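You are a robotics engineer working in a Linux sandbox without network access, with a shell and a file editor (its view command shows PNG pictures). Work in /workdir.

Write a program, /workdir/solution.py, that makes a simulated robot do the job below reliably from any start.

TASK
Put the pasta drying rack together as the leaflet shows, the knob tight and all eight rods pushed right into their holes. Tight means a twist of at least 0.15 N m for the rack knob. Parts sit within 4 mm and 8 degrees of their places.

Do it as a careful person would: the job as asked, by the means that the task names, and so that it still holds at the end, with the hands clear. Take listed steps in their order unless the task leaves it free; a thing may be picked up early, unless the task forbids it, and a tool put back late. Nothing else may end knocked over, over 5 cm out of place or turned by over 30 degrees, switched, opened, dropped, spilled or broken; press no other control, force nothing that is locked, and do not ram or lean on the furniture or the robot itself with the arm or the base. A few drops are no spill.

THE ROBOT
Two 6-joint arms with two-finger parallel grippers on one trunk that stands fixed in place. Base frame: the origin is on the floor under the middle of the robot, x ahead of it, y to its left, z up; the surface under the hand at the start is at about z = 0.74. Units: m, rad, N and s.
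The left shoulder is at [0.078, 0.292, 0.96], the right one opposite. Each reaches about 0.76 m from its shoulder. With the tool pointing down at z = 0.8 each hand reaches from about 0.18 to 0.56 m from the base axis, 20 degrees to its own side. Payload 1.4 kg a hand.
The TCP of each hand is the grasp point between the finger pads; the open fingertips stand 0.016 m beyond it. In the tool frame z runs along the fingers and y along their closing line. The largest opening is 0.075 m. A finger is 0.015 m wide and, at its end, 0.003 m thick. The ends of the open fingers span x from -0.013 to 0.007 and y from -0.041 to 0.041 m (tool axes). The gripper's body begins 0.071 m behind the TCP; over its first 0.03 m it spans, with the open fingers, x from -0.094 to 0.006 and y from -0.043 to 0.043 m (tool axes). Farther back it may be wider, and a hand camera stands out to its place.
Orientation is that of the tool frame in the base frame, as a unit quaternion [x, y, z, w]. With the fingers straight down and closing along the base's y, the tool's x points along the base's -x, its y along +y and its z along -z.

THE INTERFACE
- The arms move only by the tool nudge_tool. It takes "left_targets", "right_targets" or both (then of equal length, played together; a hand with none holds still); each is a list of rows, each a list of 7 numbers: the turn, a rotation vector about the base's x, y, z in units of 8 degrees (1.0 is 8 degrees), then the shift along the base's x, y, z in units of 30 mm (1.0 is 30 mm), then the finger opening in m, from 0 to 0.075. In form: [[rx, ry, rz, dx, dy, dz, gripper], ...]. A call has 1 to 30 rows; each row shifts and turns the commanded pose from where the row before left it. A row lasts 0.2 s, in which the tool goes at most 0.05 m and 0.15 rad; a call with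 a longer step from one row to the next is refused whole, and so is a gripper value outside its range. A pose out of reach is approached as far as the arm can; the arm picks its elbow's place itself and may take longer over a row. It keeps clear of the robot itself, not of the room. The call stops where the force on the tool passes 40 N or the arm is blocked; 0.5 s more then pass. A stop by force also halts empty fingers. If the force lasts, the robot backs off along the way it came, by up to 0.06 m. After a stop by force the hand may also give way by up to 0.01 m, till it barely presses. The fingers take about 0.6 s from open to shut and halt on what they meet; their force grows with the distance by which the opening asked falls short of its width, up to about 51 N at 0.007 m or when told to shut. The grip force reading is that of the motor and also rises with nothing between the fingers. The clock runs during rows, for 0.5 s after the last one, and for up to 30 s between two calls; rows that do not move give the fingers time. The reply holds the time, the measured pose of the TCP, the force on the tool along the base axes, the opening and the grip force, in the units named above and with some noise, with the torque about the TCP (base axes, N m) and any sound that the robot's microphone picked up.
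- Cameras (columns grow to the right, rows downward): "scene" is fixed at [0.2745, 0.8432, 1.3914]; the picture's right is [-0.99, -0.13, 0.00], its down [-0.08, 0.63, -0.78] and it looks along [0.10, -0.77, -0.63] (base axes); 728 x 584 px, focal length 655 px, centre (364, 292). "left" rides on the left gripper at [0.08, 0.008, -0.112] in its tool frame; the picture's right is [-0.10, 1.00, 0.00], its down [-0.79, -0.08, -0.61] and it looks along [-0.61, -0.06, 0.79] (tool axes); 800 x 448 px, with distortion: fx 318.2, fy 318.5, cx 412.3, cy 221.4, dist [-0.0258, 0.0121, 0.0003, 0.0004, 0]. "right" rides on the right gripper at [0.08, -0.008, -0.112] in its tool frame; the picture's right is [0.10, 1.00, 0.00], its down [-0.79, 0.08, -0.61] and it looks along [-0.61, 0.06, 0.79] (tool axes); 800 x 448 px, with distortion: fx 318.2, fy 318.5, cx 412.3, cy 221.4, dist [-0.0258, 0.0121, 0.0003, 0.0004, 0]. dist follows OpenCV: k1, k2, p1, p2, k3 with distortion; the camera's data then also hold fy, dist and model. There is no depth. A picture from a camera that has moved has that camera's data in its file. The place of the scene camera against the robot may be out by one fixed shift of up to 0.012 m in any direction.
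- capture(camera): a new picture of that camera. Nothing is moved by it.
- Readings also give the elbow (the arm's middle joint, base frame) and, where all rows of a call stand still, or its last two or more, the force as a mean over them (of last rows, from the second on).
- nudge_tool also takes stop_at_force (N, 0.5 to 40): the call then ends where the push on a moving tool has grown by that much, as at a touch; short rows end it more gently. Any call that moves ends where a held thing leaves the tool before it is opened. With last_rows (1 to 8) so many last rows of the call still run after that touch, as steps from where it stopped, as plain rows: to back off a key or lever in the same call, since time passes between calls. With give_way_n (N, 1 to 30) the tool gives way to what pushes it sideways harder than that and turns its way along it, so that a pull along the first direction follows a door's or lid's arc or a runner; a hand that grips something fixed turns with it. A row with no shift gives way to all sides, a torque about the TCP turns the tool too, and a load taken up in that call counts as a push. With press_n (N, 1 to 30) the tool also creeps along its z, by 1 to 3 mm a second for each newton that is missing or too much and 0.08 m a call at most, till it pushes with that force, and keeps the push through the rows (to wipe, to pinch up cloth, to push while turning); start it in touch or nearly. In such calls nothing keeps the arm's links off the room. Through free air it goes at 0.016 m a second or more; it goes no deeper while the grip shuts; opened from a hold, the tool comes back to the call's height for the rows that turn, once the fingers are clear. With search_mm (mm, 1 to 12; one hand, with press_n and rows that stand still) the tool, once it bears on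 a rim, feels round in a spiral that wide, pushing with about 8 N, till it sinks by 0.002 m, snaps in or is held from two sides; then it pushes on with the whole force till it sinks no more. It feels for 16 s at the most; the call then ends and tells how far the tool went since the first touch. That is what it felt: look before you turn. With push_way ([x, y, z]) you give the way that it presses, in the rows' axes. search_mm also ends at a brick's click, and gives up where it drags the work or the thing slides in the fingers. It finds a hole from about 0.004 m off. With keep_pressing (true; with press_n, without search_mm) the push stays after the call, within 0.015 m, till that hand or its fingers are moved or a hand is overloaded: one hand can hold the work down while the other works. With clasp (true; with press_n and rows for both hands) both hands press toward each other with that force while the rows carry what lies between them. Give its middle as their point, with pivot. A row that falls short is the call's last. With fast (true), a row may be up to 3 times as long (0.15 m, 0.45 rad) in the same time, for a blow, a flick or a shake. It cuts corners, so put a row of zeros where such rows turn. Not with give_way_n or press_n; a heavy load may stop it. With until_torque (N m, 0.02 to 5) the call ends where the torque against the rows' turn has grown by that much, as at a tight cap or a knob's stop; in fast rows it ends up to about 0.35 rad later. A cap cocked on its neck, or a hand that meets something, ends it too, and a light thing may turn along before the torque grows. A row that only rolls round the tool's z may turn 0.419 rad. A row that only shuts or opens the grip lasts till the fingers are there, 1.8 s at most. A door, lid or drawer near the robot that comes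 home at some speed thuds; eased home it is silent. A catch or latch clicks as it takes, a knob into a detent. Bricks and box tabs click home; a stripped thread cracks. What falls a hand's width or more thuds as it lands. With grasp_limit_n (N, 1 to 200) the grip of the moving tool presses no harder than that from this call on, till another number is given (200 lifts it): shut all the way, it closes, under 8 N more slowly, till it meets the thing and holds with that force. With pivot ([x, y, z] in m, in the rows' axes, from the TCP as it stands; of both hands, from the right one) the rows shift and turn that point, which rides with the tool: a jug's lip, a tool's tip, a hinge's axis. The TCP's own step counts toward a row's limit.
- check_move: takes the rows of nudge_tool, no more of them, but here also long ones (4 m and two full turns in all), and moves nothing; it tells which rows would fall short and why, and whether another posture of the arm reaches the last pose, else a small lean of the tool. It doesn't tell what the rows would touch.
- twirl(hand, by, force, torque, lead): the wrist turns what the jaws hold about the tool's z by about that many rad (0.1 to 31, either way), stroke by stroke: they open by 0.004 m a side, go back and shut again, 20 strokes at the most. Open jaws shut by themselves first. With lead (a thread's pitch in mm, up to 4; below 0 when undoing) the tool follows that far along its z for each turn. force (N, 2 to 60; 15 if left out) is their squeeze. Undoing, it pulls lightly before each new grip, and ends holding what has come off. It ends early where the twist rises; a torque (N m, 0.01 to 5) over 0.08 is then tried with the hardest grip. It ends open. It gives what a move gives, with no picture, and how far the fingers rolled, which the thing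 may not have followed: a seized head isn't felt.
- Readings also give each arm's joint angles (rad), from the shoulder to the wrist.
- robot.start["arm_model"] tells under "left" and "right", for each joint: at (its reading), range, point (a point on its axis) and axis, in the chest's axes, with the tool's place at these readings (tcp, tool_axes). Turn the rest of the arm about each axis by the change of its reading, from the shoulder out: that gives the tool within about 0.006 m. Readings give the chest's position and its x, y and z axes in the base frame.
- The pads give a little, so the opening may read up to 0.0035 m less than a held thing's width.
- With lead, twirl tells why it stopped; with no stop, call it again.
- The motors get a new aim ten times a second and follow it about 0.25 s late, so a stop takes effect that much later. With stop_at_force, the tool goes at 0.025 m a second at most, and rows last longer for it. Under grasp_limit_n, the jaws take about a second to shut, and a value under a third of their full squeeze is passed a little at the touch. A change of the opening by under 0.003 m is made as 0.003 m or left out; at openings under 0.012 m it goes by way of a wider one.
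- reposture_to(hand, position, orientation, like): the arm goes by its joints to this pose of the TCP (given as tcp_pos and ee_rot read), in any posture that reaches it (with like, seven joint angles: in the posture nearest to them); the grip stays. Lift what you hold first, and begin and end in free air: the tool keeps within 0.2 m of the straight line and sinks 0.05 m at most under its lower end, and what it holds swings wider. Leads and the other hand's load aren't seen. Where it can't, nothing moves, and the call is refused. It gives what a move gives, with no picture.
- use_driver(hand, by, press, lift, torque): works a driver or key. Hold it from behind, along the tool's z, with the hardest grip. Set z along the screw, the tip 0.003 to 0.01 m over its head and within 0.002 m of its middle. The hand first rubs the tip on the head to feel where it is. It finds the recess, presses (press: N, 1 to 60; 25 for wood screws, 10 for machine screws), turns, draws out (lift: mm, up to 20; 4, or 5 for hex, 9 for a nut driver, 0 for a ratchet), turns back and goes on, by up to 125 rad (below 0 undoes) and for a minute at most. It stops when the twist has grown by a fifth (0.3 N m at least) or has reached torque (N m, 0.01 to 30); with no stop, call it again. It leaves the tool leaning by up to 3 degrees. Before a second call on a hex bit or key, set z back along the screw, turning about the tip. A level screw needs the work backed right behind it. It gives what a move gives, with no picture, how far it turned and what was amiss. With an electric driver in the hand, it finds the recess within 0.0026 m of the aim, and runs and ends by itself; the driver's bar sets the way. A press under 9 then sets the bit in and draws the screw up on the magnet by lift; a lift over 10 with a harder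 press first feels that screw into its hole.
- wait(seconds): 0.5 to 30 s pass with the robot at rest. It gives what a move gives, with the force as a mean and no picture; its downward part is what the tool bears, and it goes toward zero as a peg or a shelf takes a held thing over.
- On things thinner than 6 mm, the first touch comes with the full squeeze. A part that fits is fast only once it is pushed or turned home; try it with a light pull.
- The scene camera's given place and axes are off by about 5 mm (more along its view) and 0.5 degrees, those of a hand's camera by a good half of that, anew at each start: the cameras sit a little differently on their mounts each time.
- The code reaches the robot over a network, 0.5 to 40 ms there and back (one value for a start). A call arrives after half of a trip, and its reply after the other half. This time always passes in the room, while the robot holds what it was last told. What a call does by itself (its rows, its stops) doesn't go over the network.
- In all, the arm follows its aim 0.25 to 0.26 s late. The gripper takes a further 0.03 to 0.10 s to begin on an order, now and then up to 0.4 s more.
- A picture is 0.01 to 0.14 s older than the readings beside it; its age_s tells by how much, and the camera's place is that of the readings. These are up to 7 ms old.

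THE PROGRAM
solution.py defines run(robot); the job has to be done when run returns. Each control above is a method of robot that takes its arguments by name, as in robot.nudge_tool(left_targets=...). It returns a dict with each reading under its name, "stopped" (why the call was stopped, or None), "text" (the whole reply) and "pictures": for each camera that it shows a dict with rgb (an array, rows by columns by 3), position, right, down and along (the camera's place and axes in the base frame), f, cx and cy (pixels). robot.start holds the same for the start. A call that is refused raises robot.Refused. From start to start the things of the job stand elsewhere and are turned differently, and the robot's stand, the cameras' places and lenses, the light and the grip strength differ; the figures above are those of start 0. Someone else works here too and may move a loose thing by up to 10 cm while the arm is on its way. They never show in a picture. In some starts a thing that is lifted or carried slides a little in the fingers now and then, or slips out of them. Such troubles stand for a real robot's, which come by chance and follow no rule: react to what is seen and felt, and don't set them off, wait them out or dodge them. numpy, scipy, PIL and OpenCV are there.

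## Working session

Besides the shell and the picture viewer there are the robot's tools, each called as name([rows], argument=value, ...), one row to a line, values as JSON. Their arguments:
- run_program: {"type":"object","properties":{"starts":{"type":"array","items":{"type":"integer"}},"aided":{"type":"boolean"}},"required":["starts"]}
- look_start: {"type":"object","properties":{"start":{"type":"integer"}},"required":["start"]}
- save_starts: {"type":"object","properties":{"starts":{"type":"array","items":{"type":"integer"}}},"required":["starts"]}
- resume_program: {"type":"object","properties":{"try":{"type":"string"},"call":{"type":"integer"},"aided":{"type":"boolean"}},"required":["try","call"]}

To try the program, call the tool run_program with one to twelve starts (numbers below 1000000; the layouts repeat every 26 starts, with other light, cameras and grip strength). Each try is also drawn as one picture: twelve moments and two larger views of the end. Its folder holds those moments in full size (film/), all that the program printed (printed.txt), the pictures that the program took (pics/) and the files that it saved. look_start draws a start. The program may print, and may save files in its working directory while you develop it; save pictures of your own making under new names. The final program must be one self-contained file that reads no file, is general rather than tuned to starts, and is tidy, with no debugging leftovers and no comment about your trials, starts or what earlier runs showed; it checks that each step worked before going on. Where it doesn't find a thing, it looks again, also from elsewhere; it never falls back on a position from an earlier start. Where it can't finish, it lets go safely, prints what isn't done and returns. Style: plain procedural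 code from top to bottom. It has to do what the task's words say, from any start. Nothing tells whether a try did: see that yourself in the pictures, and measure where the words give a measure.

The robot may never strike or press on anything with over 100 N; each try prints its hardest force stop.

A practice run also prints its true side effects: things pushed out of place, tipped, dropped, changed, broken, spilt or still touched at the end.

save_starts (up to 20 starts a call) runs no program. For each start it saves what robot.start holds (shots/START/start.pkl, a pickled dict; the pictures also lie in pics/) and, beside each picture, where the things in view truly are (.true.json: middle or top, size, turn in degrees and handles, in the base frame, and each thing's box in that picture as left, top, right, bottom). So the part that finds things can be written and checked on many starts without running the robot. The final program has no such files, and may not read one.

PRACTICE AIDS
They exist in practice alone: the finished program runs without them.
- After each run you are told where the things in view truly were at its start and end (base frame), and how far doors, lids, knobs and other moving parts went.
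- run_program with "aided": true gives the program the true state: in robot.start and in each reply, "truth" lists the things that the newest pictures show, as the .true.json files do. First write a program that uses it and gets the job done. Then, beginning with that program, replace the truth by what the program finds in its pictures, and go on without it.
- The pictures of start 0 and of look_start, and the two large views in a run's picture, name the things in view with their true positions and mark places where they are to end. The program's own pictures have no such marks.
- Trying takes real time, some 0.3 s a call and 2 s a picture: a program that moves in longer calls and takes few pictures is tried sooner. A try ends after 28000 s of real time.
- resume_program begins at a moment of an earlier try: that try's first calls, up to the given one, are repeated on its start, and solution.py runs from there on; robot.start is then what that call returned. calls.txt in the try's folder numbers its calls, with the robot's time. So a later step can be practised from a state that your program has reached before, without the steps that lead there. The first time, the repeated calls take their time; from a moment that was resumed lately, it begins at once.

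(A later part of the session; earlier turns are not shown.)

View /workdir/runs/060_start328/film.png

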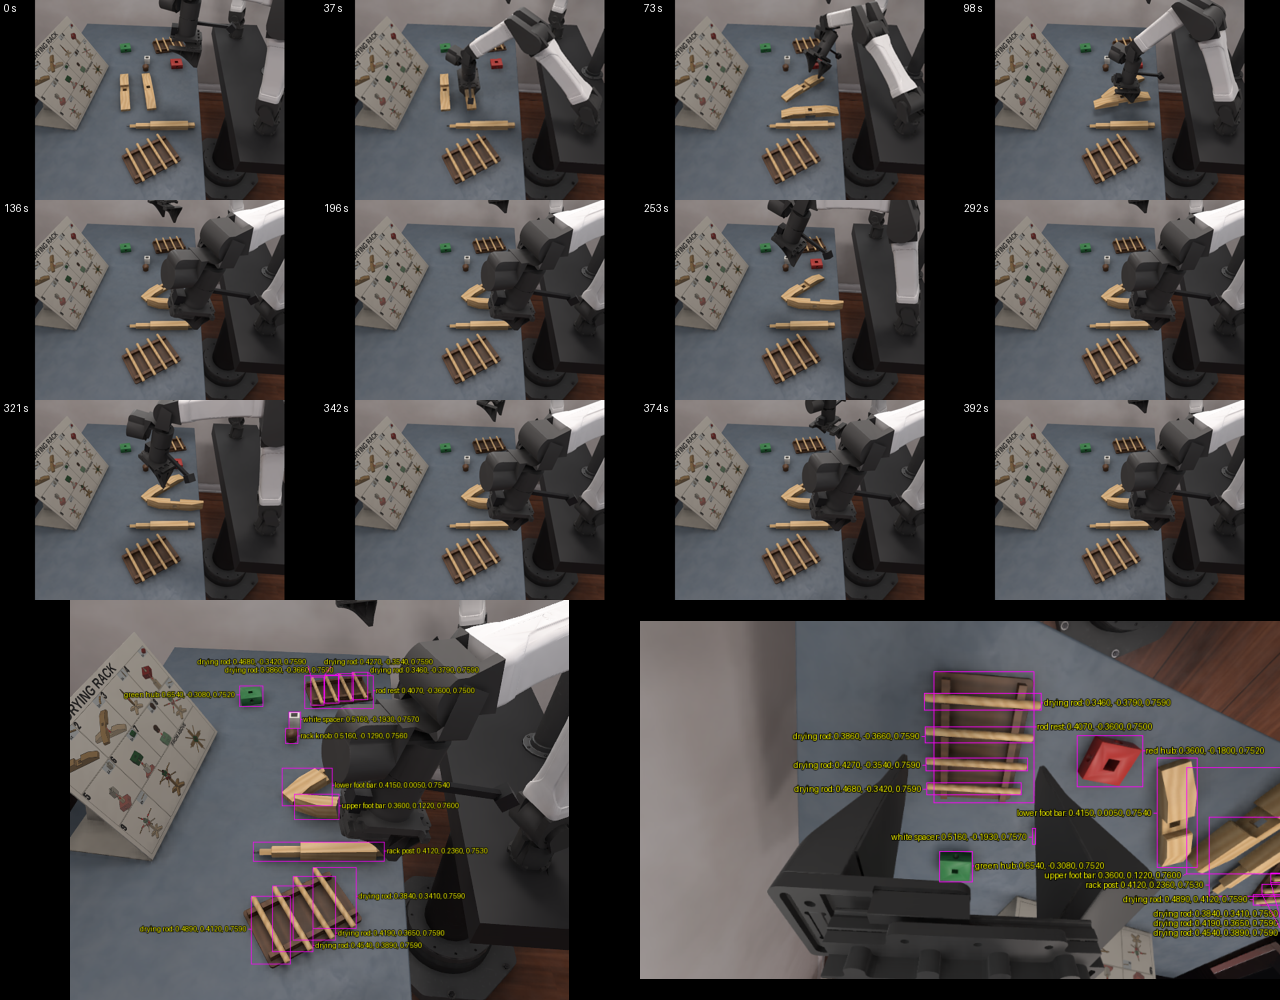

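View /workdir/runs/060_start329/film.png

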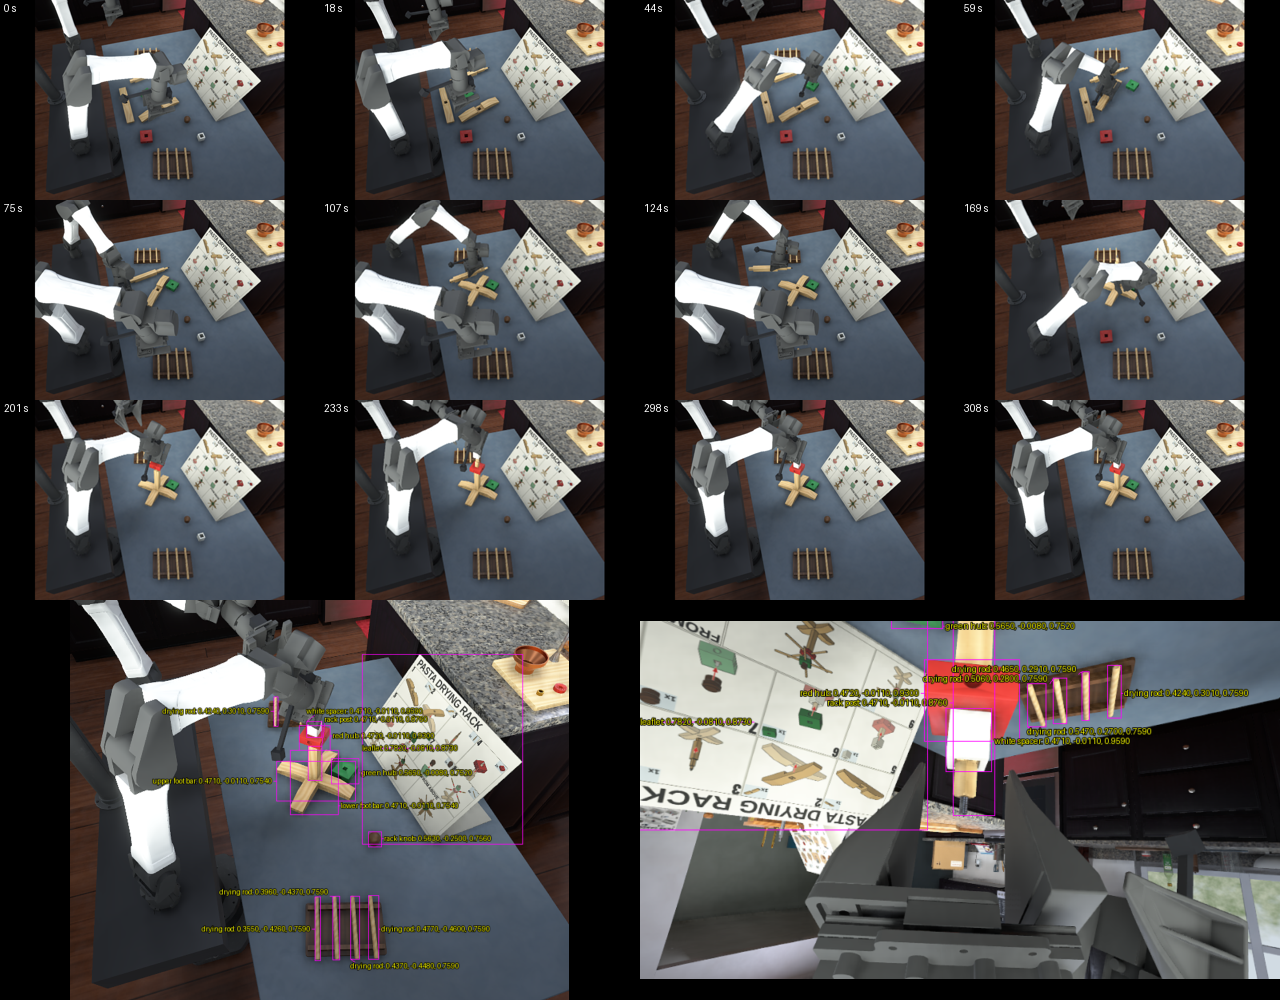

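```bash
cd /workdir; wc -l src/*.py; ls; cat build.sh
```

```text
   454 src/belief.py
   196 src/dev.py
   200 src/finding.py
   502 src/handling.py
    12 src/head.py
   162 src/kin.py
   149 src/looking.py
   339 src/motion.py
   159 src/shapes.py
   715 src/task.py
   147 src/vision.py
    14 src/x1.py
     8 src/x2.py
    31 src/x3.py
    16 src/x4.py
    18 src/x5.py
     8 src/x6.py
    12 src/x7.py
  3142 total
__pycache__
build.sh
mont.py
old
pics
runs
shots
solution.py
src
src_047
src_049
src_056
src_058
src_059
src_060
start0
tmp
#!/bin/bash
# build.sh            final program
# build.sh dev [ck]   with logging, optionally resuming from a checkpoint
cd /workdir/src; cat head.py kin.py shapes.py vision.py belief.py finding.py motion.py looking.py handling.py task.py > ../solution.py
if [ "$1" = dev ]; then cat dev.py >> ../solution.py; echo "RESUME = '${2:+/workdir/runs/$2}'" >> ../solution.py; [ -n "$3" ] && cat $3.py >> ../solution.py; fi
python3 -m py_compile ../solution.py && wc -l ../solution.py
```

```bash
cd /workdir; cat src/task.py
```

```text
# ---------------------------------------------------------------- the foot, the post and what goes on it

RIMS = {UPPER: [0.0105], POST: [0.0245, 0.009], RED: [0.079, 0.055], SPACER: [0.0552, 0.031], GREEN: [0.0215], KNOB: [0.0092]}
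OVER_RIM = 0.0065
UNDERSIDE = {UPPER: 0.014, POST: POST_END, RED: 0.012, SPACER: 0.017, GREEN: 0.012, KNOB: 0.016}
KNOB_STARTED = 0.0085


def blockers():
    """The loose parts that lie where the foot has to go."""
    lower_bar = part_boxes(LOWER, WORLD["site"])
    return [name for name in loose() if name != LOWER and clearance(name, where(name), lower_bar if name == UPPER else foot_boxes()) < 0.012]


def choose_site():
    """Picks the rack's place: within easy reach of both arms, with room to turn, and with few parts to clear away."""
    options, lower_bar = [], where(LOWER)[:3, 3]
    for x, y, yaw in product(np.arange(0.36, 0.56, 0.01), np.arange(-0.12, 0.121, 0.01), (np.pi / 4, -np.pi / 4)):
        WORLD["site"] = pose([x, y, TABLE + 0.014], rz(yaw))
        room = min(box_distance(WORLD["site"][:3, 3], fixture_boxes(), 0.2) - 0.02, x - WORLD["table"][0] + 0.005) - FOOT_RADIUS
        cost = ((x - 0.41) / 0.05) ** 2 + (y / 0.045) ** 2 + 250 * max(-room, 0) + np.linalg.norm(lower_bar - WORLD["site"][:3, 3])
        options.append((cost + 0.7 * len(blockers()), WORLD["site"]))
    WORLD["site"] = min(options, key=lambda option: option[0])[1]


def out_of_reach_later():
    """The parts that can be got at now, but not once the rack stands."""
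    names = [name for name in STACK[1:] if name in loose() and not can_take(name, job_of(name)["boxes"])]
    return [name for name in names if can_take(name, obstacles([name])) or name != POST and np.isfinite(plan_drawing(name)[0])]


def shake_rack(shift, tilt):
    """Adds doubt about the rack after a touch: its foot may have slid, and its post may lean in its loose seat."""
    loosen(LOWER, [shift, shift, 0, 0, 0, 8 * shift])
    if POST in WORLD["rack"]:
        loosen(POST, [0.0002, 0.0002, 0, tilt, tilt, 0.004], pose(apply(where(POST), [0, 0, -0.12])))


def relocate_rack(pic, poses):
    """Tries other poses for the foot, with all that stands on it, and takes the one with which the picture agrees best, if it agrees well."""
    parts, saved, fits = WORLD["rack"] + list(WORLD["holes"].values()), snapshot(), []
    for T in poses:
        THINGS[LOWER]["T"] = T
        scores = list(fit_picture(pic, parts)[0].values()) or [0.0]
        fits.append((np.sum(scores) - 0.5 * len(scores), np.mean(scores), where(LOWER)))
        restore(saved)
    _, score, T = max(fits, key=lambda fit: fit[0])
    if score > 0.72:
        THINGS[LOWER]["T"] = WORLD["site"] = T
        measure(pic, parts)
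    return score > 0.72


def off_seat(name):
    """How a part lies against its seat: sideways, in height and in angle."""
    step = step_between(nearest_turn(name, seat(name)), where(name))
    return np.hypot(step[0], step[1]), step[2], np.linalg.norm(step[3:])


def seated(name):
    aside, height, angle = off_seat(name)
    return aside < 0.003 and abs(height) < (KNOB_STARTED if name == KNOB else 0.0025) and angle < (0.25 if name == KNOB else 0.11)


def join_rack(name):
    """From now on a part counts as being in its seat, with the little play that it has there."""
    if name != LOWER:
        under, T = SEAT[name][0], nearest_turn(name, seat(name))
        lift = np.clip(off_seat(name)[1], 0, KNOB_STARTED) if name == KNOB else 0
        put(name, inv(where(under)) @ shifted(T, lift * UP), [0.0002, 0.0002, 0.001 if name == KNOB else 0.0002, 0.002, 0.002, 0.025], under)
    WORLD["rack"].append(name)


def lay_lower_bar():
    set_down(LOWER, WORLD["site"])
    if np.linalg.norm((where(LOWER) - WORLD["site"])[:2, 3]) > 0.015:
        raise Setback("the %s has not come to lie at its site" % LOWER)
    join_rack(LOWER)


def underside(name):
    """The middle of a held part's lower face, in the tool frame."""
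    return apply(THINGS[name]["T"], -UNDERSIDE[name] * np.sign(where(name)[2, 2]) * UP)


def over_seat(name, height):
    """The tool's pose at which a held part is at a height over its seat."""
    return tool_for(name, shifted(nearest_turn(name, seat(name)), height * UP))


def fine_aim(name, height):
    return over_seat(name, height), underside(name), allowing(0.0005, 0.0022, 0.014)


def gets_past(name, rim):
    """Lowers a held part past a rim, and tells whether it got there.

    On the foot, a part that has caught is pressed down lightly with a push that leans to each corner in turn, so that its bevel slides in."""
    hand, on_foot = carrier(name), name in (UPPER, POST)
    step = fine_step(hand, *fine_aim(name, rim - (0.002 if on_foot else 0.005)))[1]
    follow({hand: timed(hand, true_joints(hand) + [0 * step, step], 0.12)}, False)
    for corner in ((0, 0, 0), (1, 1, 0), (-1, -1, 0), (1, -1, 0), (-1, 1, 0), (0, 0, 0)) if on_foot else ():
        if off_seat(name)[1] > rim - 0.0005:
            way = seat(name)[:3, :3] @ corner
            force = 0.8 * way - 2.5 * UP
            push = np.append(force, np.cross(tool_pose(hand)[:3, :3] @ underside(name), force))
            follow({hand: reached(hand, [shifted(over_seat(name, rim), 0.001 * way)] * 3)}, False, {hand: push})
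    return off_seat(name)[1] < rim


def fit_on(name):
    """Lowers a held part onto the rack, guided by both hands' cameras, and lets it go in its seat.

    Its rims are the heights over the seat below which it is past an edge that it can catch on."""
    hand, under, guides = carrier(name), SEAT[name][0], WORLD["rack"][2:] or list(WORLD["rack"])

    def take_view(anew):
        point = seat(name)[:3, 3] + (RIMS[name][0] + OVER_RIM - UNDERSIDE[name]) * UP
        watch(OTHER[hand], [name, GREEN if name == KNOB else under], point, reached(hand, [over_seat(name, 0.0)]), anew)

    def look_twice():
        if max(check_hold(name, guides, [picture(OTHER[hand]), picture(hand)])) < AGREES:
            raise Setback("the %s is not where it was" % under)

    def line_up(height, views):
        go_straight(hand, over_seat(name, height), 0.2, not ARMS[hand]["push"].any())
        for view in range(views):
            if view:
                take_view(True)
            for _ in range(3):
                look_twice()
                if fine_step(hand, *fine_aim(name, height))[0] < 1.4:
                    break
                settle({hand: fine_aim(name, height)}, 3)

    stand_back(OTHER[hand])
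    shake_rack(0.002, 0.003)
    carry(name, job_of(name), guides)
    take_view(False)
    look_twice()
    for rim in RIMS[name]:
        if rim == RIMS[name][0]:
            line_up(rim + OVER_RIM, 1 + (name == POST))
        elif off_seat(name)[1] > rim + OVER_RIM + 0.002:
            go_straight(hand, over_seat(name, rim + OVER_RIM), 0.12, False)
        for attempt in range(6):
            if attempt:
                shake_rack(0.002, 0.004)
                line_up(max(rim + OVER_RIM, off_seat(name)[1] + 0.003), 1 + (name == POST or attempt % 2 == 0))
            if off_seat(name)[1] < rim or gets_past(name, rim):
                break
        else:
            raise Setback("the %s does not go on" % name)
    for height in np.linspace(off_seat(name)[1], 0.001, 1 + int(np.ceil(off_seat(name)[1] / 0.014)))[1:] if name != KNOB else ():
        go_straight(hand, over_seat(name, height), 0.12, False)
        if off_seat(name)[1] > height + 0.004:
            break
    let_go(name)
    shake_rack(0.002, 0.004)
    T = nearest_turn(name, seat(name))
    put(name, inv(where(under)) @ shifted(T, 0.007 * (name == KNOB) * UP), [0.001, 0.001, 0.004, 0.02, 0.02, 0.03], under)
    seen = max(look(camera, [name, *guides])[0] for camera in (OTHER[hand], hand))
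    if seen < AGREES or not seated(name):
        forget(name)
        raise Setback("the %s does not sit in its place" % name)
    join_rack(name)


# ---------------------------------------------------------------- the knob

KNOB_OPENING, TWIST, MOST_TWIST = 0.046, 0.5, 0.75


def knob_arc(hand):
    """The cost, the lean and the headings of the widest clockwise stroke that a hand can make on the knob."""
    centre, options = where(KNOB)[:3, 3], []
    for half, lean in product((52, 44, 36, 28), (48, 56, 40)):
        headings = bearing(hand, centre) + np.radians(np.linspace(half, -half, 15))
        cost = hold_costs(hand, KNOB_OPENING, knob_poses(np.radians(lean), headings), 0 * UP, obstacles([KNOB])).max()
        cost += (52 - half) / 6 + abs(lean - 48) / 16 + WORLD["chance"].uniform(0, 0.7 * WORLD["failures"])
        options.append((cost, np.radians(lean), headings))
    return min(options, key=lambda option: option[0])


def knob_poses(lean, headings):
    return pose(where(KNOB)[:3, 3] + 0.002 * UP, tool_axes(headings, lean))


def turning_hand():
    """The hand that can turn the knob best, with the lean and the headings of its stroke."""
    arcs = {hand: knob_arc(hand) for hand in SIDE}
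    hand = min(SIDE, key=lambda hand: arcs[hand][0])
    if np.isinf(arcs[hand][0]):
        raise Setback("no hand can turn the %s" % KNOB)
    return hand, *arcs[hand][1:]


def hold_foot(hand, coming):
    """Takes the foot by the end of a bar, clear of the other arm's coming joint angles."""
    options = []
    for name, S, lean in product((LOWER, UPPER), symmetries(LOWER), (28, 35, 45, 52)):
        G = S @ pose([-0.08, 0, 0.004], tool_axes(0, np.radians(lean)))
        cost = hold_costs(hand, 0.06, (where(name) @ G)[None], 0 * UP, obstacles([name]))[0]
        if np.isfinite(cost):
            apart = arm_gaps(hand, *arm_balls(hand, reached(hand, [where(name) @ G]), 0.06), coming)[0]
            options.append((cost + 100 * max(0.06 - apart, 0) + abs(lean - 45) / 20, name, G))
    if not options:
        raise Setback("the %s hand cannot hold the foot" % hand)
    take_hold(hand, *min(options, key=lambda option: option[0])[1:])


def check_knob(hand):
    """How high the knob stands over its seat."""
    shake_rack(0.003, 0.004)
    loosen(KNOB, [0.0002, 0.0002, 0.002, 0.003, 0.003, 0])
    if look(hand, [KNOB, GREEN, POST, SPACER])[0] < ABSENT:
        raise Setback("the %s is not on the post" % KNOB)
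    return off_seat(KNOB)[1]


def tighten():
    """Screws the knob down stroke by stroke, while the other hand holds the foot, until two strokes in a row meet the twist."""
    hand, lean, headings = turning_hand()
    stand_back(hand)
    hold_foot(OTHER[hand], reached(hand, knob_poses(lean, headings)))
    shake_rack(0.002, 0.003)
    reach_for(hand, KNOB, inv(where(KNOB)) @ knob_poses(lean, headings[0]), KNOB_OPENING)
    stops = 0
    for stroke in range(40):
        grip(hand, 0.0)
        if abs(ARMS[hand]["width"] - WIDTH[KNOB] + 0.001) > 0.004:
            raise Setback("the fingers have missed the %s" % KNOB)
        stopped = follow({hand: rows_through(hand, knob_poses(lean, headings[1:]), 0.5 if stops else 0.9)}, False, until_torque=TWIST)["stopped"]
        stops = stops + 1 if stopped else 0
        ARMS[hand]["opening"] = KNOB_OPENING
        T = tool_pose(hand)
        back = headings[wrap(headings - np.arctan2(T[1, 2], T[0, 2])) > -0.02][::-1]
        follow({hand: rows_through(hand, knob_poses(lean, back if len(back) else headings[:1]), 1.0)}, fingers_first=True)
        height = check_knob(hand) if stopped or stroke % 5 == 4 else None
        if stopped and ("torque" not in stopped or height > 0.002):
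            raise Setback("the hand was stopped before the %s was down" % KNOB)
        if stops == 2:
            break
    else:
        raise Setback("the %s has not come tight" % KNOB)
    WORLD["tight"] = True
    grip(OTHER[hand], 0.06)
    back_off(SIDE)
    shake_rack(0.003, 0.003)
    look(OTHER[hand], [LOWER, UPPER, POST])


def turn_rack(angle):
    """Turns the whole rack clockwise by its knob, which only makes that tighter."""
    hand, lean, headings = turning_hand()
    stand_back(OTHER[hand])
    sweep = min(angle + 0.03, headings[0] - headings[-1])
    headings = headings.mean() + np.linspace(sweep / 2, -sweep / 2, 15)
    take_hold(hand, KNOB, inv(where(KNOB)) @ knob_poses(lean, headings[0]))
    start, centre, before = where(LOWER), where(KNOB)[:3, 3], tool_pose(hand)
    follow({hand: rows_through(hand, knob_poses(lean, headings[1:]), 0.5)}, False, until_torque=MOST_TWIST)
    turned = yaw_of(tool_pose(hand)[:3, :3] @ before[:3, :3].T) + 0.03
    THINGS[LOWER]["T"] = swung(start, centre, turned)
    shake_rack(0.005, 0.003)
    grip(hand, approach_opening(KNOB))
    back_off([hand])
    pic = picture(hand)
    if min(compare(pic, [GREEN, RED, KNOB, SPACER])[:2]) < AGREES:
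        if not relocate_rack(pic, [swung(start, centre, part) for part in np.linspace(turned, 0, 2 + int(abs(turned) / 0.17))]):
            raise Setback("the rack has not turned as it should")


# ---------------------------------------------------------------- the rods

def opposite(hole):
    return hole[0], (hole[1] + 2) % 4


def turn_needed(hole):
    """The clockwise angle that would bring a hole, or the one opposite, to face left."""
    out = -hole_pose(hole, 0)[:3, 2]
    return (np.arctan2(out[1], out[0]) - np.pi / 2 + 0.22) % np.pi - 0.22


def open_holes():
    """The holes still to be filled or pushed home, of the red hub first."""
    holes = [[(hub, side) for side in range(4) if (hub, side) not in WORLD["home"]] for hub in (RED, GREEN)]
    return holes[0] or holes[1]


def mouth_of(hole):
    """The middle of a hole's opening, with z pointing in."""
    return hole_pose(hole, 0) @ pose([0, 0, ROD_HALF])


def tip_in(rod, hole):
    """Where a rod's tip lies in a hole: across it, both ways, and in depth."""
    T, mouth = where(rod), mouth_of(hole)
    return apply(inv(mouth), T[:3, 3] + ROD_HALF * np.sign(T[:3, 2] @ mouth[:3, 2]) * T[:3, 2])


def choose_rod(hand):
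    """The rod that a hand holds already or can best take to its hole; one that lies in the way of the foot goes first."""
    options = []
    for rod in sorted(set(RODS) - set(WORLD["holes"].values()) - set(WORLD["chosen"].values())):
        if carrier(rod):
            cost = -100 if carrier(rod) == hand else 100
        else:
            cost = min(plan_transfer(rod, rod_job(rod, hand))[0], 20) - 10 * SIDE[hand] * np.clip(where(rod)[1, 3] - where(RED)[1, 3], -0.1, 0.1)
            cost -= 30 * (clearance(rod, where(rod), foot_boxes(12)) < 0.005 and can_take(rod, obstacles([rod])))
        options.append((cost, rod))
    return min(options)[1]


def retake_rod(hand, hole):
    """Takes hold of a rod that sits in its hole."""
    rod = WORLD["holes"][hole]
    relabel(rod, where(rod) @ pose(R=rx(np.pi * (where(rod)[:3, 2] @ hole_pose(hole, 0)[:3, 2] < 0))))
    job = rod_job(rod, hand)
    costs, poses = grasp_costs(hand, rod, where(rod) @ symmetries(rod)[:36], job["way"] / 2, job["boxes"])
    best = np.argmin(costs + grasps(rod)[1])
    relabel(rod, poses[best])
    take_hold(hand, rod, grasps(rod)[0][best])
    take_over(hand, rod)
    del WORLD["holes"][hole]
< truncated lines 328-389 >
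...)
            for depth in (0.004, 0.01):
                follow({hand: straight_rows(hand, aim(hand, depth), 0.1) for hand in outside}, False)
        for force in (2, 4, 6, 8, 9, 2):
            push(force)
        if depth_of("left") + depth_of("right") > 2 * HOLE_DEPTH - 0.006:
            break
        shake_rack(0.005, 0.015)
        look_at_tips(SIDE)
        outside = [hand for hand in SIDE if depth_of(hand) < 0.008]
        follow({hand: [true_joints(hand)] * 2 for hand in SIDE}, False)
    else:
        raise Setback("a rod does not go into the %s" % pair["left"][0])
    for hand, rod in rods.items():
        if slipped_out(rod):
            raise Setback("a rod has slipped out of the fingers")
    for hand, rod in rods.items():
        ARMS[hand]["opening"] = approach_opening(rod)
        sit_in(rod, pair[hand], HOLE_DEPTH, 0.0007)
    WORLD["chosen"], WORLD["home"] = {}, WORLD["home"] | set(pair.values())
    play({hand: [ARMS[hand]["aim"]] for hand in SIDE})
    back_off(SIDE)
    shake_rack(0.004, 0.006)
    check_rods([rod for hand, rod in rods.items() if unseen(hand, [rod])])


def sit_in(rod, hole, depth, doubt):
    """From now on a rod counts as sitting in a hole, where it may droop a little."""
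    middle = mouth_of(hole) @ pose([0, 0, depth / 2])
    T = displaced(middle, np.append(np.zeros(3), 0.05 * np.cross(middle[:3, 2], UP))) @ pose([0, 0, depth / 2 - ROD_HALF])
    put(rod, inv(where(hole[0])) @ T, np.zeros(6), hole[0])
    loosen(rod, [0.0003, 0.0003, doubt, 0.02, 0.02, 0], middle)
    WORLD["holes"][hole] = rod


def unseen(camera, rods):
    """Measures rods in their holes, and returns those that the camera does not show there."""
    return [rod for rod, score in zip(rods, look(camera, [*rods, RED, GREEN, POST])) if score < AGREES]


def standing_out():
    """The holes whose rods have been pushed home but do not look it."""
    return {hole for hole in WORLD["home"] if tip_in(WORLD["holes"][hole], hole)[2] < HOLE_DEPTH - 0.0025}


def check_rods(lost):
    """Looks from more places at the rods that have not been seen in their holes or that stand out, and notes which still do."""
    for view, camera in enumerate(["scene", *SIDE, *SIDE]):
        rods = sorted({*lost, *(WORLD["holes"][hole] for hole in standing_out())})
        if not rods:
            break
        if camera in SIDE:
            stand_back(OTHER[camera])
            watch(camera, rods, where(rods[view % len(rods)])[:3, 3], anew=view > 2)
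        for hole, rod in WORLD["holes"].items():
            if rod in lost:
                sit_in(rod, hole, HOLE_DEPTH - 0.001, 0.001 * (2 + view))
        lost = [rod for rod in unseen(camera, rods) if rod in lost]
    for rod in lost:
        forget(rod)
    WORLD["home"] = WORLD["home"] - standing_out()
    if lost:
        raise Setback("a rod is not in its hole")


def work_on_rods():
    """Does one step towards filling the next two holes: turns the rack, fetches a rod, or pushes the pair home."""
    hole = min(open_holes(), key=turn_needed)
    held = [name for hand in SIDE for name in carried(hand)]
    if turn_needed(hole) > (0.45 if held else 0.2):
        WORLD["chosen"] = {}
        return move_aside(held[0]) if held else turn_rack(turn_needed(hole))
    hole = hole if hole_pose(hole, 0)[1, 2] < 0 else opposite(hole)
    WORLD["pair"] = {"left": hole, "right": opposite(hole)}
    for hand in SIDE:
        if WORLD["pair"][hand] in WORLD["holes"]:
            WORLD["chosen"].pop(hand, None)
        elif WORLD["chosen"].get(hand) not in loose() + held:
            WORLD["chosen"][hand] = choose_rod(hand)
    for name in held:
        if name not in WORLD["chosen"].values() or not ready(name):
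            return move_aside(name)
    waiting = [rod for rod in WORLD["chosen"].values() if rod not in held]
    return fetch(waiting[0]) if waiting else push_pair()


# ---------------------------------------------------------------- the last look, and setting the rods straight

FINGERTIPS = np.vstack([np.linspace((x, 0.002 * side, 0.016), (farther, 0.0075 * side, -0.02), 72)
                        for x, farther in ((-0.005, -0.032), (0.005, 0.007)) for side in (-1, 1)])
ROD_RADIUS, NEAR_END, CROOKED = 0.005, np.array([0, 0, 0.016 - ROD_HALF]), 0.0008


def look_down(hand, widest):
    """Takes a hand to where it sees the rods from above and from its own side of the rack, as far round as it can up to a heading."""
    point = where(SPACER)[:3, 3]
    poses = np.array([viewing_pose(hand, point, -SIDE[hand] * np.radians(heading), lean, distance, 22)
                      for heading, lean, distance in product(range(widest, 20, -15), (34, 42, 50), (0.24, 0.28))])
    Q, room = joints_for(hand, poses)
    usable = (room > 0.08) & (gaps(hand, Q, OPEN, obstacles(), NO_BALLS, [true_joints(OTHER[hand])]) > 0.025)
    ARMS[hand]["opening"] = OPEN
    travel(hand, poses[usable][0]) if usable.any() else watch(hand, RODS, point)


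def off_line(hole, point):
    """The level way by which a point of a rod, in its own frame, lies beside the line of its hole."""
    T = hole_pose(hole, HOLE_DEPTH)
    return T[:3, 1] * apply(inv(T) @ where(WORLD["holes"][hole]), point)[1]


def touching_poses(point, way, turns):
    """The tool's poses in which the shut fingertips reach down behind a level rod and just touch it, and how steeply they bear down on it."""
    points = FINGERTIPS @ turns.swapaxes(1, 2)
    heights = points[..., 2] - points[..., 2].min(1, keepdims=True) - 0.009
    bulges = np.sqrt(np.abs(ROD_RADIUS ** 2 - heights ** 2))
    first = np.arange(len(turns)), np.where(np.abs(heights) < ROD_RADIUS, points @ way + bulges, -1).argmax(1)
    return pose(point + np.outer(heights[first], UP) - np.outer(bulges[first], way) - points[first], turns), heights[first] / ROD_RADIUS


def plan_nudge(hole):
    """How a rod can be swung into line by a push near its outer end: the cost, the hand, the tool's last pose in the hub's frame, and the way back."""
    rod, off, plans = WORLD["holes"][hole], off_line(hole, NEAR_END), []
    point, back = apply(where(rod), NEAR_END) - off, off + 0.007 * unit(off)
    boxes = [(T, half + 0.008) for T, half in obstacles([rod])]
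    heading, lean = np.radians(list(product(range(-75, 76, 15), range(0, 61, 6)))).T
    for hand in SIDE:
        tools, slopes = touching_poses(point, -unit(off), tool_axes(bearing(hand, point) + heading, lean))
        costs = hold_costs(hand, 0.0, shifted(tools, back), -back, boxes) + np.where(slopes < 0.65, 8 * slopes ** 2, np.inf)
        costs += WORLD["chance"].uniform(0, 0.7 * WORLD["failures"], len(costs))
        plans.append((costs.min(), hand, inv(where(hole[0])) @ tools[costs.argmin()], back))
    return min(plans, key=lambda plan: plan[0])


def nudge_rod(hole, hand, G, back):
    """Swings a rod, which has play in its hole, into line with the shut fingertips."""
    rod = WORLD["holes"][hole]
    stand_back(OTHER[hand])
    grip(hand, 0.0)
    travel(hand, backed(shifted(where(hole[0]) @ G, back), 0.055))
    if max(look(hand, [rod, RED, GREEN, POST])) < AGREES:
        raise Setback("the rack is not where it was")
    T = where(hole[0]) @ G
    go_straight(hand, backed(shifted(T, back), 0.02))
    go_straight(hand, shifted(T, back), 0.25)
    go_straight(hand, shifted(T, 0.001 * unit(back)), 0.1)
    settle({hand: (T, 0.008 * UP, allowing(0.003, 0.0008, 0.05, unit(back)))})
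    sit_in(rod, hole, HOLE_DEPTH, 0.001)
    go_straight(hand, shifted(T, back), 0.2)
    back_off([hand])


def inspect():
    """Looks the finished rack over from both sides, and sets straight the rods that point to one side."""
    doubtful = set(RODS)
    for hole, rod in WORLD["holes"].items():
        sit_in(rod, hole, HOLE_DEPTH, 0.002)
        loosen(rod, [0, 0, 0, 0.028, 0, 0], mouth_of(hole))
    for widest, hand in product((90, 68), SIDE):
        if widest == 90 or doubtful:
            stand_back(OTHER[hand])
            look_down(hand, widest)
            doubtful &= set(unseen(hand, RODS))
    check_rods(sorted(doubtful))
    if not open_holes():
        WORLD["rounds"] += 1
        limit = CROOKED + 0.00015 * WORLD["rounds"]
        plans = {hole: plan_nudge(hole) for hole in sorted(WORLD["holes"]) if np.linalg.norm(off_line(hole, np.zeros(3))) > limit}
        WORLD["inspected"] = not plans
        for hole in sorted(plans, key=lambda hole: plans[hole][1], reverse=True):
            if np.isfinite(plans[hole][0]):
                nudge_rod(hole, *plans[hole][1:])


# ---------------------------------------------------------------- the whole job

MOST_IDLE_STEPS, MOST_ROUNDS = 30, 6


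def search_on_rack(pic):
    """Looks whether the part that is due, or a rod, has come to rest on the rack itself."""
    due = [name for name in STACK if name not in WORLD["rack"]]
    if due and due[0] in missing() and due[0] != LOWER:
        name = due[0]
        tries = [try_place(pic, name, shifted(seat(name), height * UP), [0.002, 0.002, 0.004, 0.05, 0.05, 0.1])
                 for height in np.arange(0, RIMS[name][0] + OVER_RIM, 0.007)]
        score, T = max(tries, key=lambda found: found[0])
        if score > 0.72:
            put(name, T, [0.002, 0.002, 0.003, 0.03, 0.03, 0.05])
            measure(pic, [name] + WORLD["rack"])
    for hole in product((RED, GREEN), range(4)) if WORLD["pair"] else ():
        rods = [name for name in missing() if name in RODS]
        if rods and hole not in WORLD["holes"]:
            tries = [try_place(pic, rods[0], hole_pose(hole, depth), [0.003, 0.004, 0.004, 0.06, 0.06, 0.06]) for depth in (0.01, 0.018)]
            if max(score for score, _ in tries) > 0.75:
                sit_in(rods[0], hole, 0.012, 0.004)
                measure(pic, [rods[0], hole[0]])


def search_rack(pic):
    """Looks for the rack near the place where a picture does not show it."""
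    T = where(LOWER)
    places = [place for place in likely_places(pic, LOWER, lying(LOWER)[0], 4) if np.linalg.norm(place[:2] - T[:2, 3]) < 0.13]
    turns = np.arange(4 if WORLD["holes"] else 2 if UPPER in WORLD["rack"] else 1) * np.pi / 2
    shake_rack(0.006, 0.003)
    relocate_rack(pic, [T] + [pose([x, y, T[2, 3]], rz(yaw + extra)) for x, y, yaw in places for extra in turns])


def take_stock(pic):
    """Measures everything in a picture, and looks for the parts that are missing or that it does not show where they were."""
    scores = measure(pic, [name for name in known() if not carrier(name)])
    if np.mean([scores[name] for name in WORLD["rack"] if name in scores] or [1]) < 0.45:
        search_rack(pic)
    nudged = [name for name in loose() if scores.get(name, 1) < AGREES]
    for name in nudged:
        loosen(name, [0.004, 0.004, 0, 0, 0, 0.04])
    again = measure(pic, nudged, 0.75)
    doubtful = {name: THINGS.pop(name) for name in nudged if scores[name] < 0.45 and again.get(name, 1) < 0.75}
    if WORLD["rack"]:
        search_on_rack(pic)
    search_missing(pic, True)
    THINGS.update({name: thing for name, thing in doubtful.items() if name not in THINGS and not overlaps(name, thing["T"])})


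def find_missing():
    """Looks for lost parts from ever other places."""
    for index, hand in product(range(len(OVERVIEWS)), SIDE):
        T = overview_pose(hand, index)
        if missing() and gaps(hand, reached(hand, T), OPEN, obstacles(carried(hand)), load_balls(hand)) > 0.02:
            stand_back(OTHER[hand])
            travel(hand, T)
            take_stock(picture(hand))
            if missing():
                take_stock(picture("scene"))
    if missing():
        raise Setback("not found: %s" % ", ".join(missing()))


def get_clear():
    """After a setback, frees each hand from what it touches; a part that it still holds stays in it."""
    for hand in SIDE:
        for name in carried(hand):
            if slipped_out(name):
                forget(name)
        near = gaps(hand, true_joints(hand), ARMS[hand]["width"], obstacles(carried(hand)), load_balls(hand)) < 0.012
        if near and carried(hand):
            ease_off(hand, way_out(carried(hand)[0]))
        elif near:
            grip(hand, ARMS[hand]["opening"] or min(OPEN, ARMS[hand]["width"] + 0.02))
            ease_off(hand, -0.05 * tool_pose(hand)[:3, 2])
    if WORLD["rack"]:
        shake_rack(0.008, 0.004)
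    for hand in SIDE:
        take_stock(picture(hand))


def next_step():
    """Does the next thing that the job needs."""
    take_stock(picture("scene"))
    find_missing()
    due = [name for name in STACK if name not in WORLD["rack"]]
    held = [name for hand in SIDE for name in carried(hand)]
    if due:
        name = due[0]
        first = (blockers() or out_of_reach_later()) if name in (LOWER, UPPER) and not held else []
        if held and held[0] != name:
            move_aside(held[0])
        elif name != LOWER and not held and seated(name):
            join_rack(name)
        elif first:
            move_aside(first[0]) if can_take(first[0], obstacles(first[:1])) else make_way(first[0])
        elif ready(name):
            lay_lower_bar() if name == LOWER else fit_on(name)
        else:
            fetch(name)
    elif not WORLD["tight"]:
        tighten()
    elif open_holes():
        work_on_rods()
    else:
        inspect()


def give_up():
    """Puts down what the hands hold and says what is not done."""
    for hand in SIDE:
        try:
            get_clear()
            for name in carried(hand):
                move_aside(name)
        except (Setback, WORLD["robot"].Refused) as trouble:
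            print("While putting things down:", trouble)
    left = ["the %s is not in place" % name for name in STACK if name not in WORLD["rack"]]
    left += ["the knob is not tight"] * (not WORLD["tight"]) + ["%d rods are not home" % (8 - len(WORLD["home"]))] * (len(WORLD["home"]) < 8)
    print("Not done:", "; ".join(left) or "the rods have not all been seen to sit straight")


def run(robot):
    begin(robot)
    work(robot)


def work(robot):
    most_done, idle, shaken = 0, 0, False
    while not WORLD["inspected"] and idle < MOST_IDLE_STEPS and WORLD["rounds"] < MOST_ROUNDS:
        try:
            if WORLD["site"] is None:
                survey()
                choose_site()
            if shaken:
                get_clear()
            next_step()
            shaken = False
        except (Setback, robot.Refused) as trouble:
            print("Setback:", trouble)
            shaken, WORLD["failures"] = True, WORLD["failures"] + 1
        done, idle = len(WORLD["rack"]) + len(WORLD["home"]) + WORLD["tight"], idle + 1
        if done > most_done:
            most_done, idle, WORLD["failures"] = done, 0, 0
    if WORLD["inspected"]:
        print("The rack is together, its knob tight and its eight rods home.")
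    else:
        give_up()
    for hand in SIDE:
        try:
            stand_back(hand)
        except (Setback, robot.Refused) as trouble:
            print("While standing back:", trouble)
```

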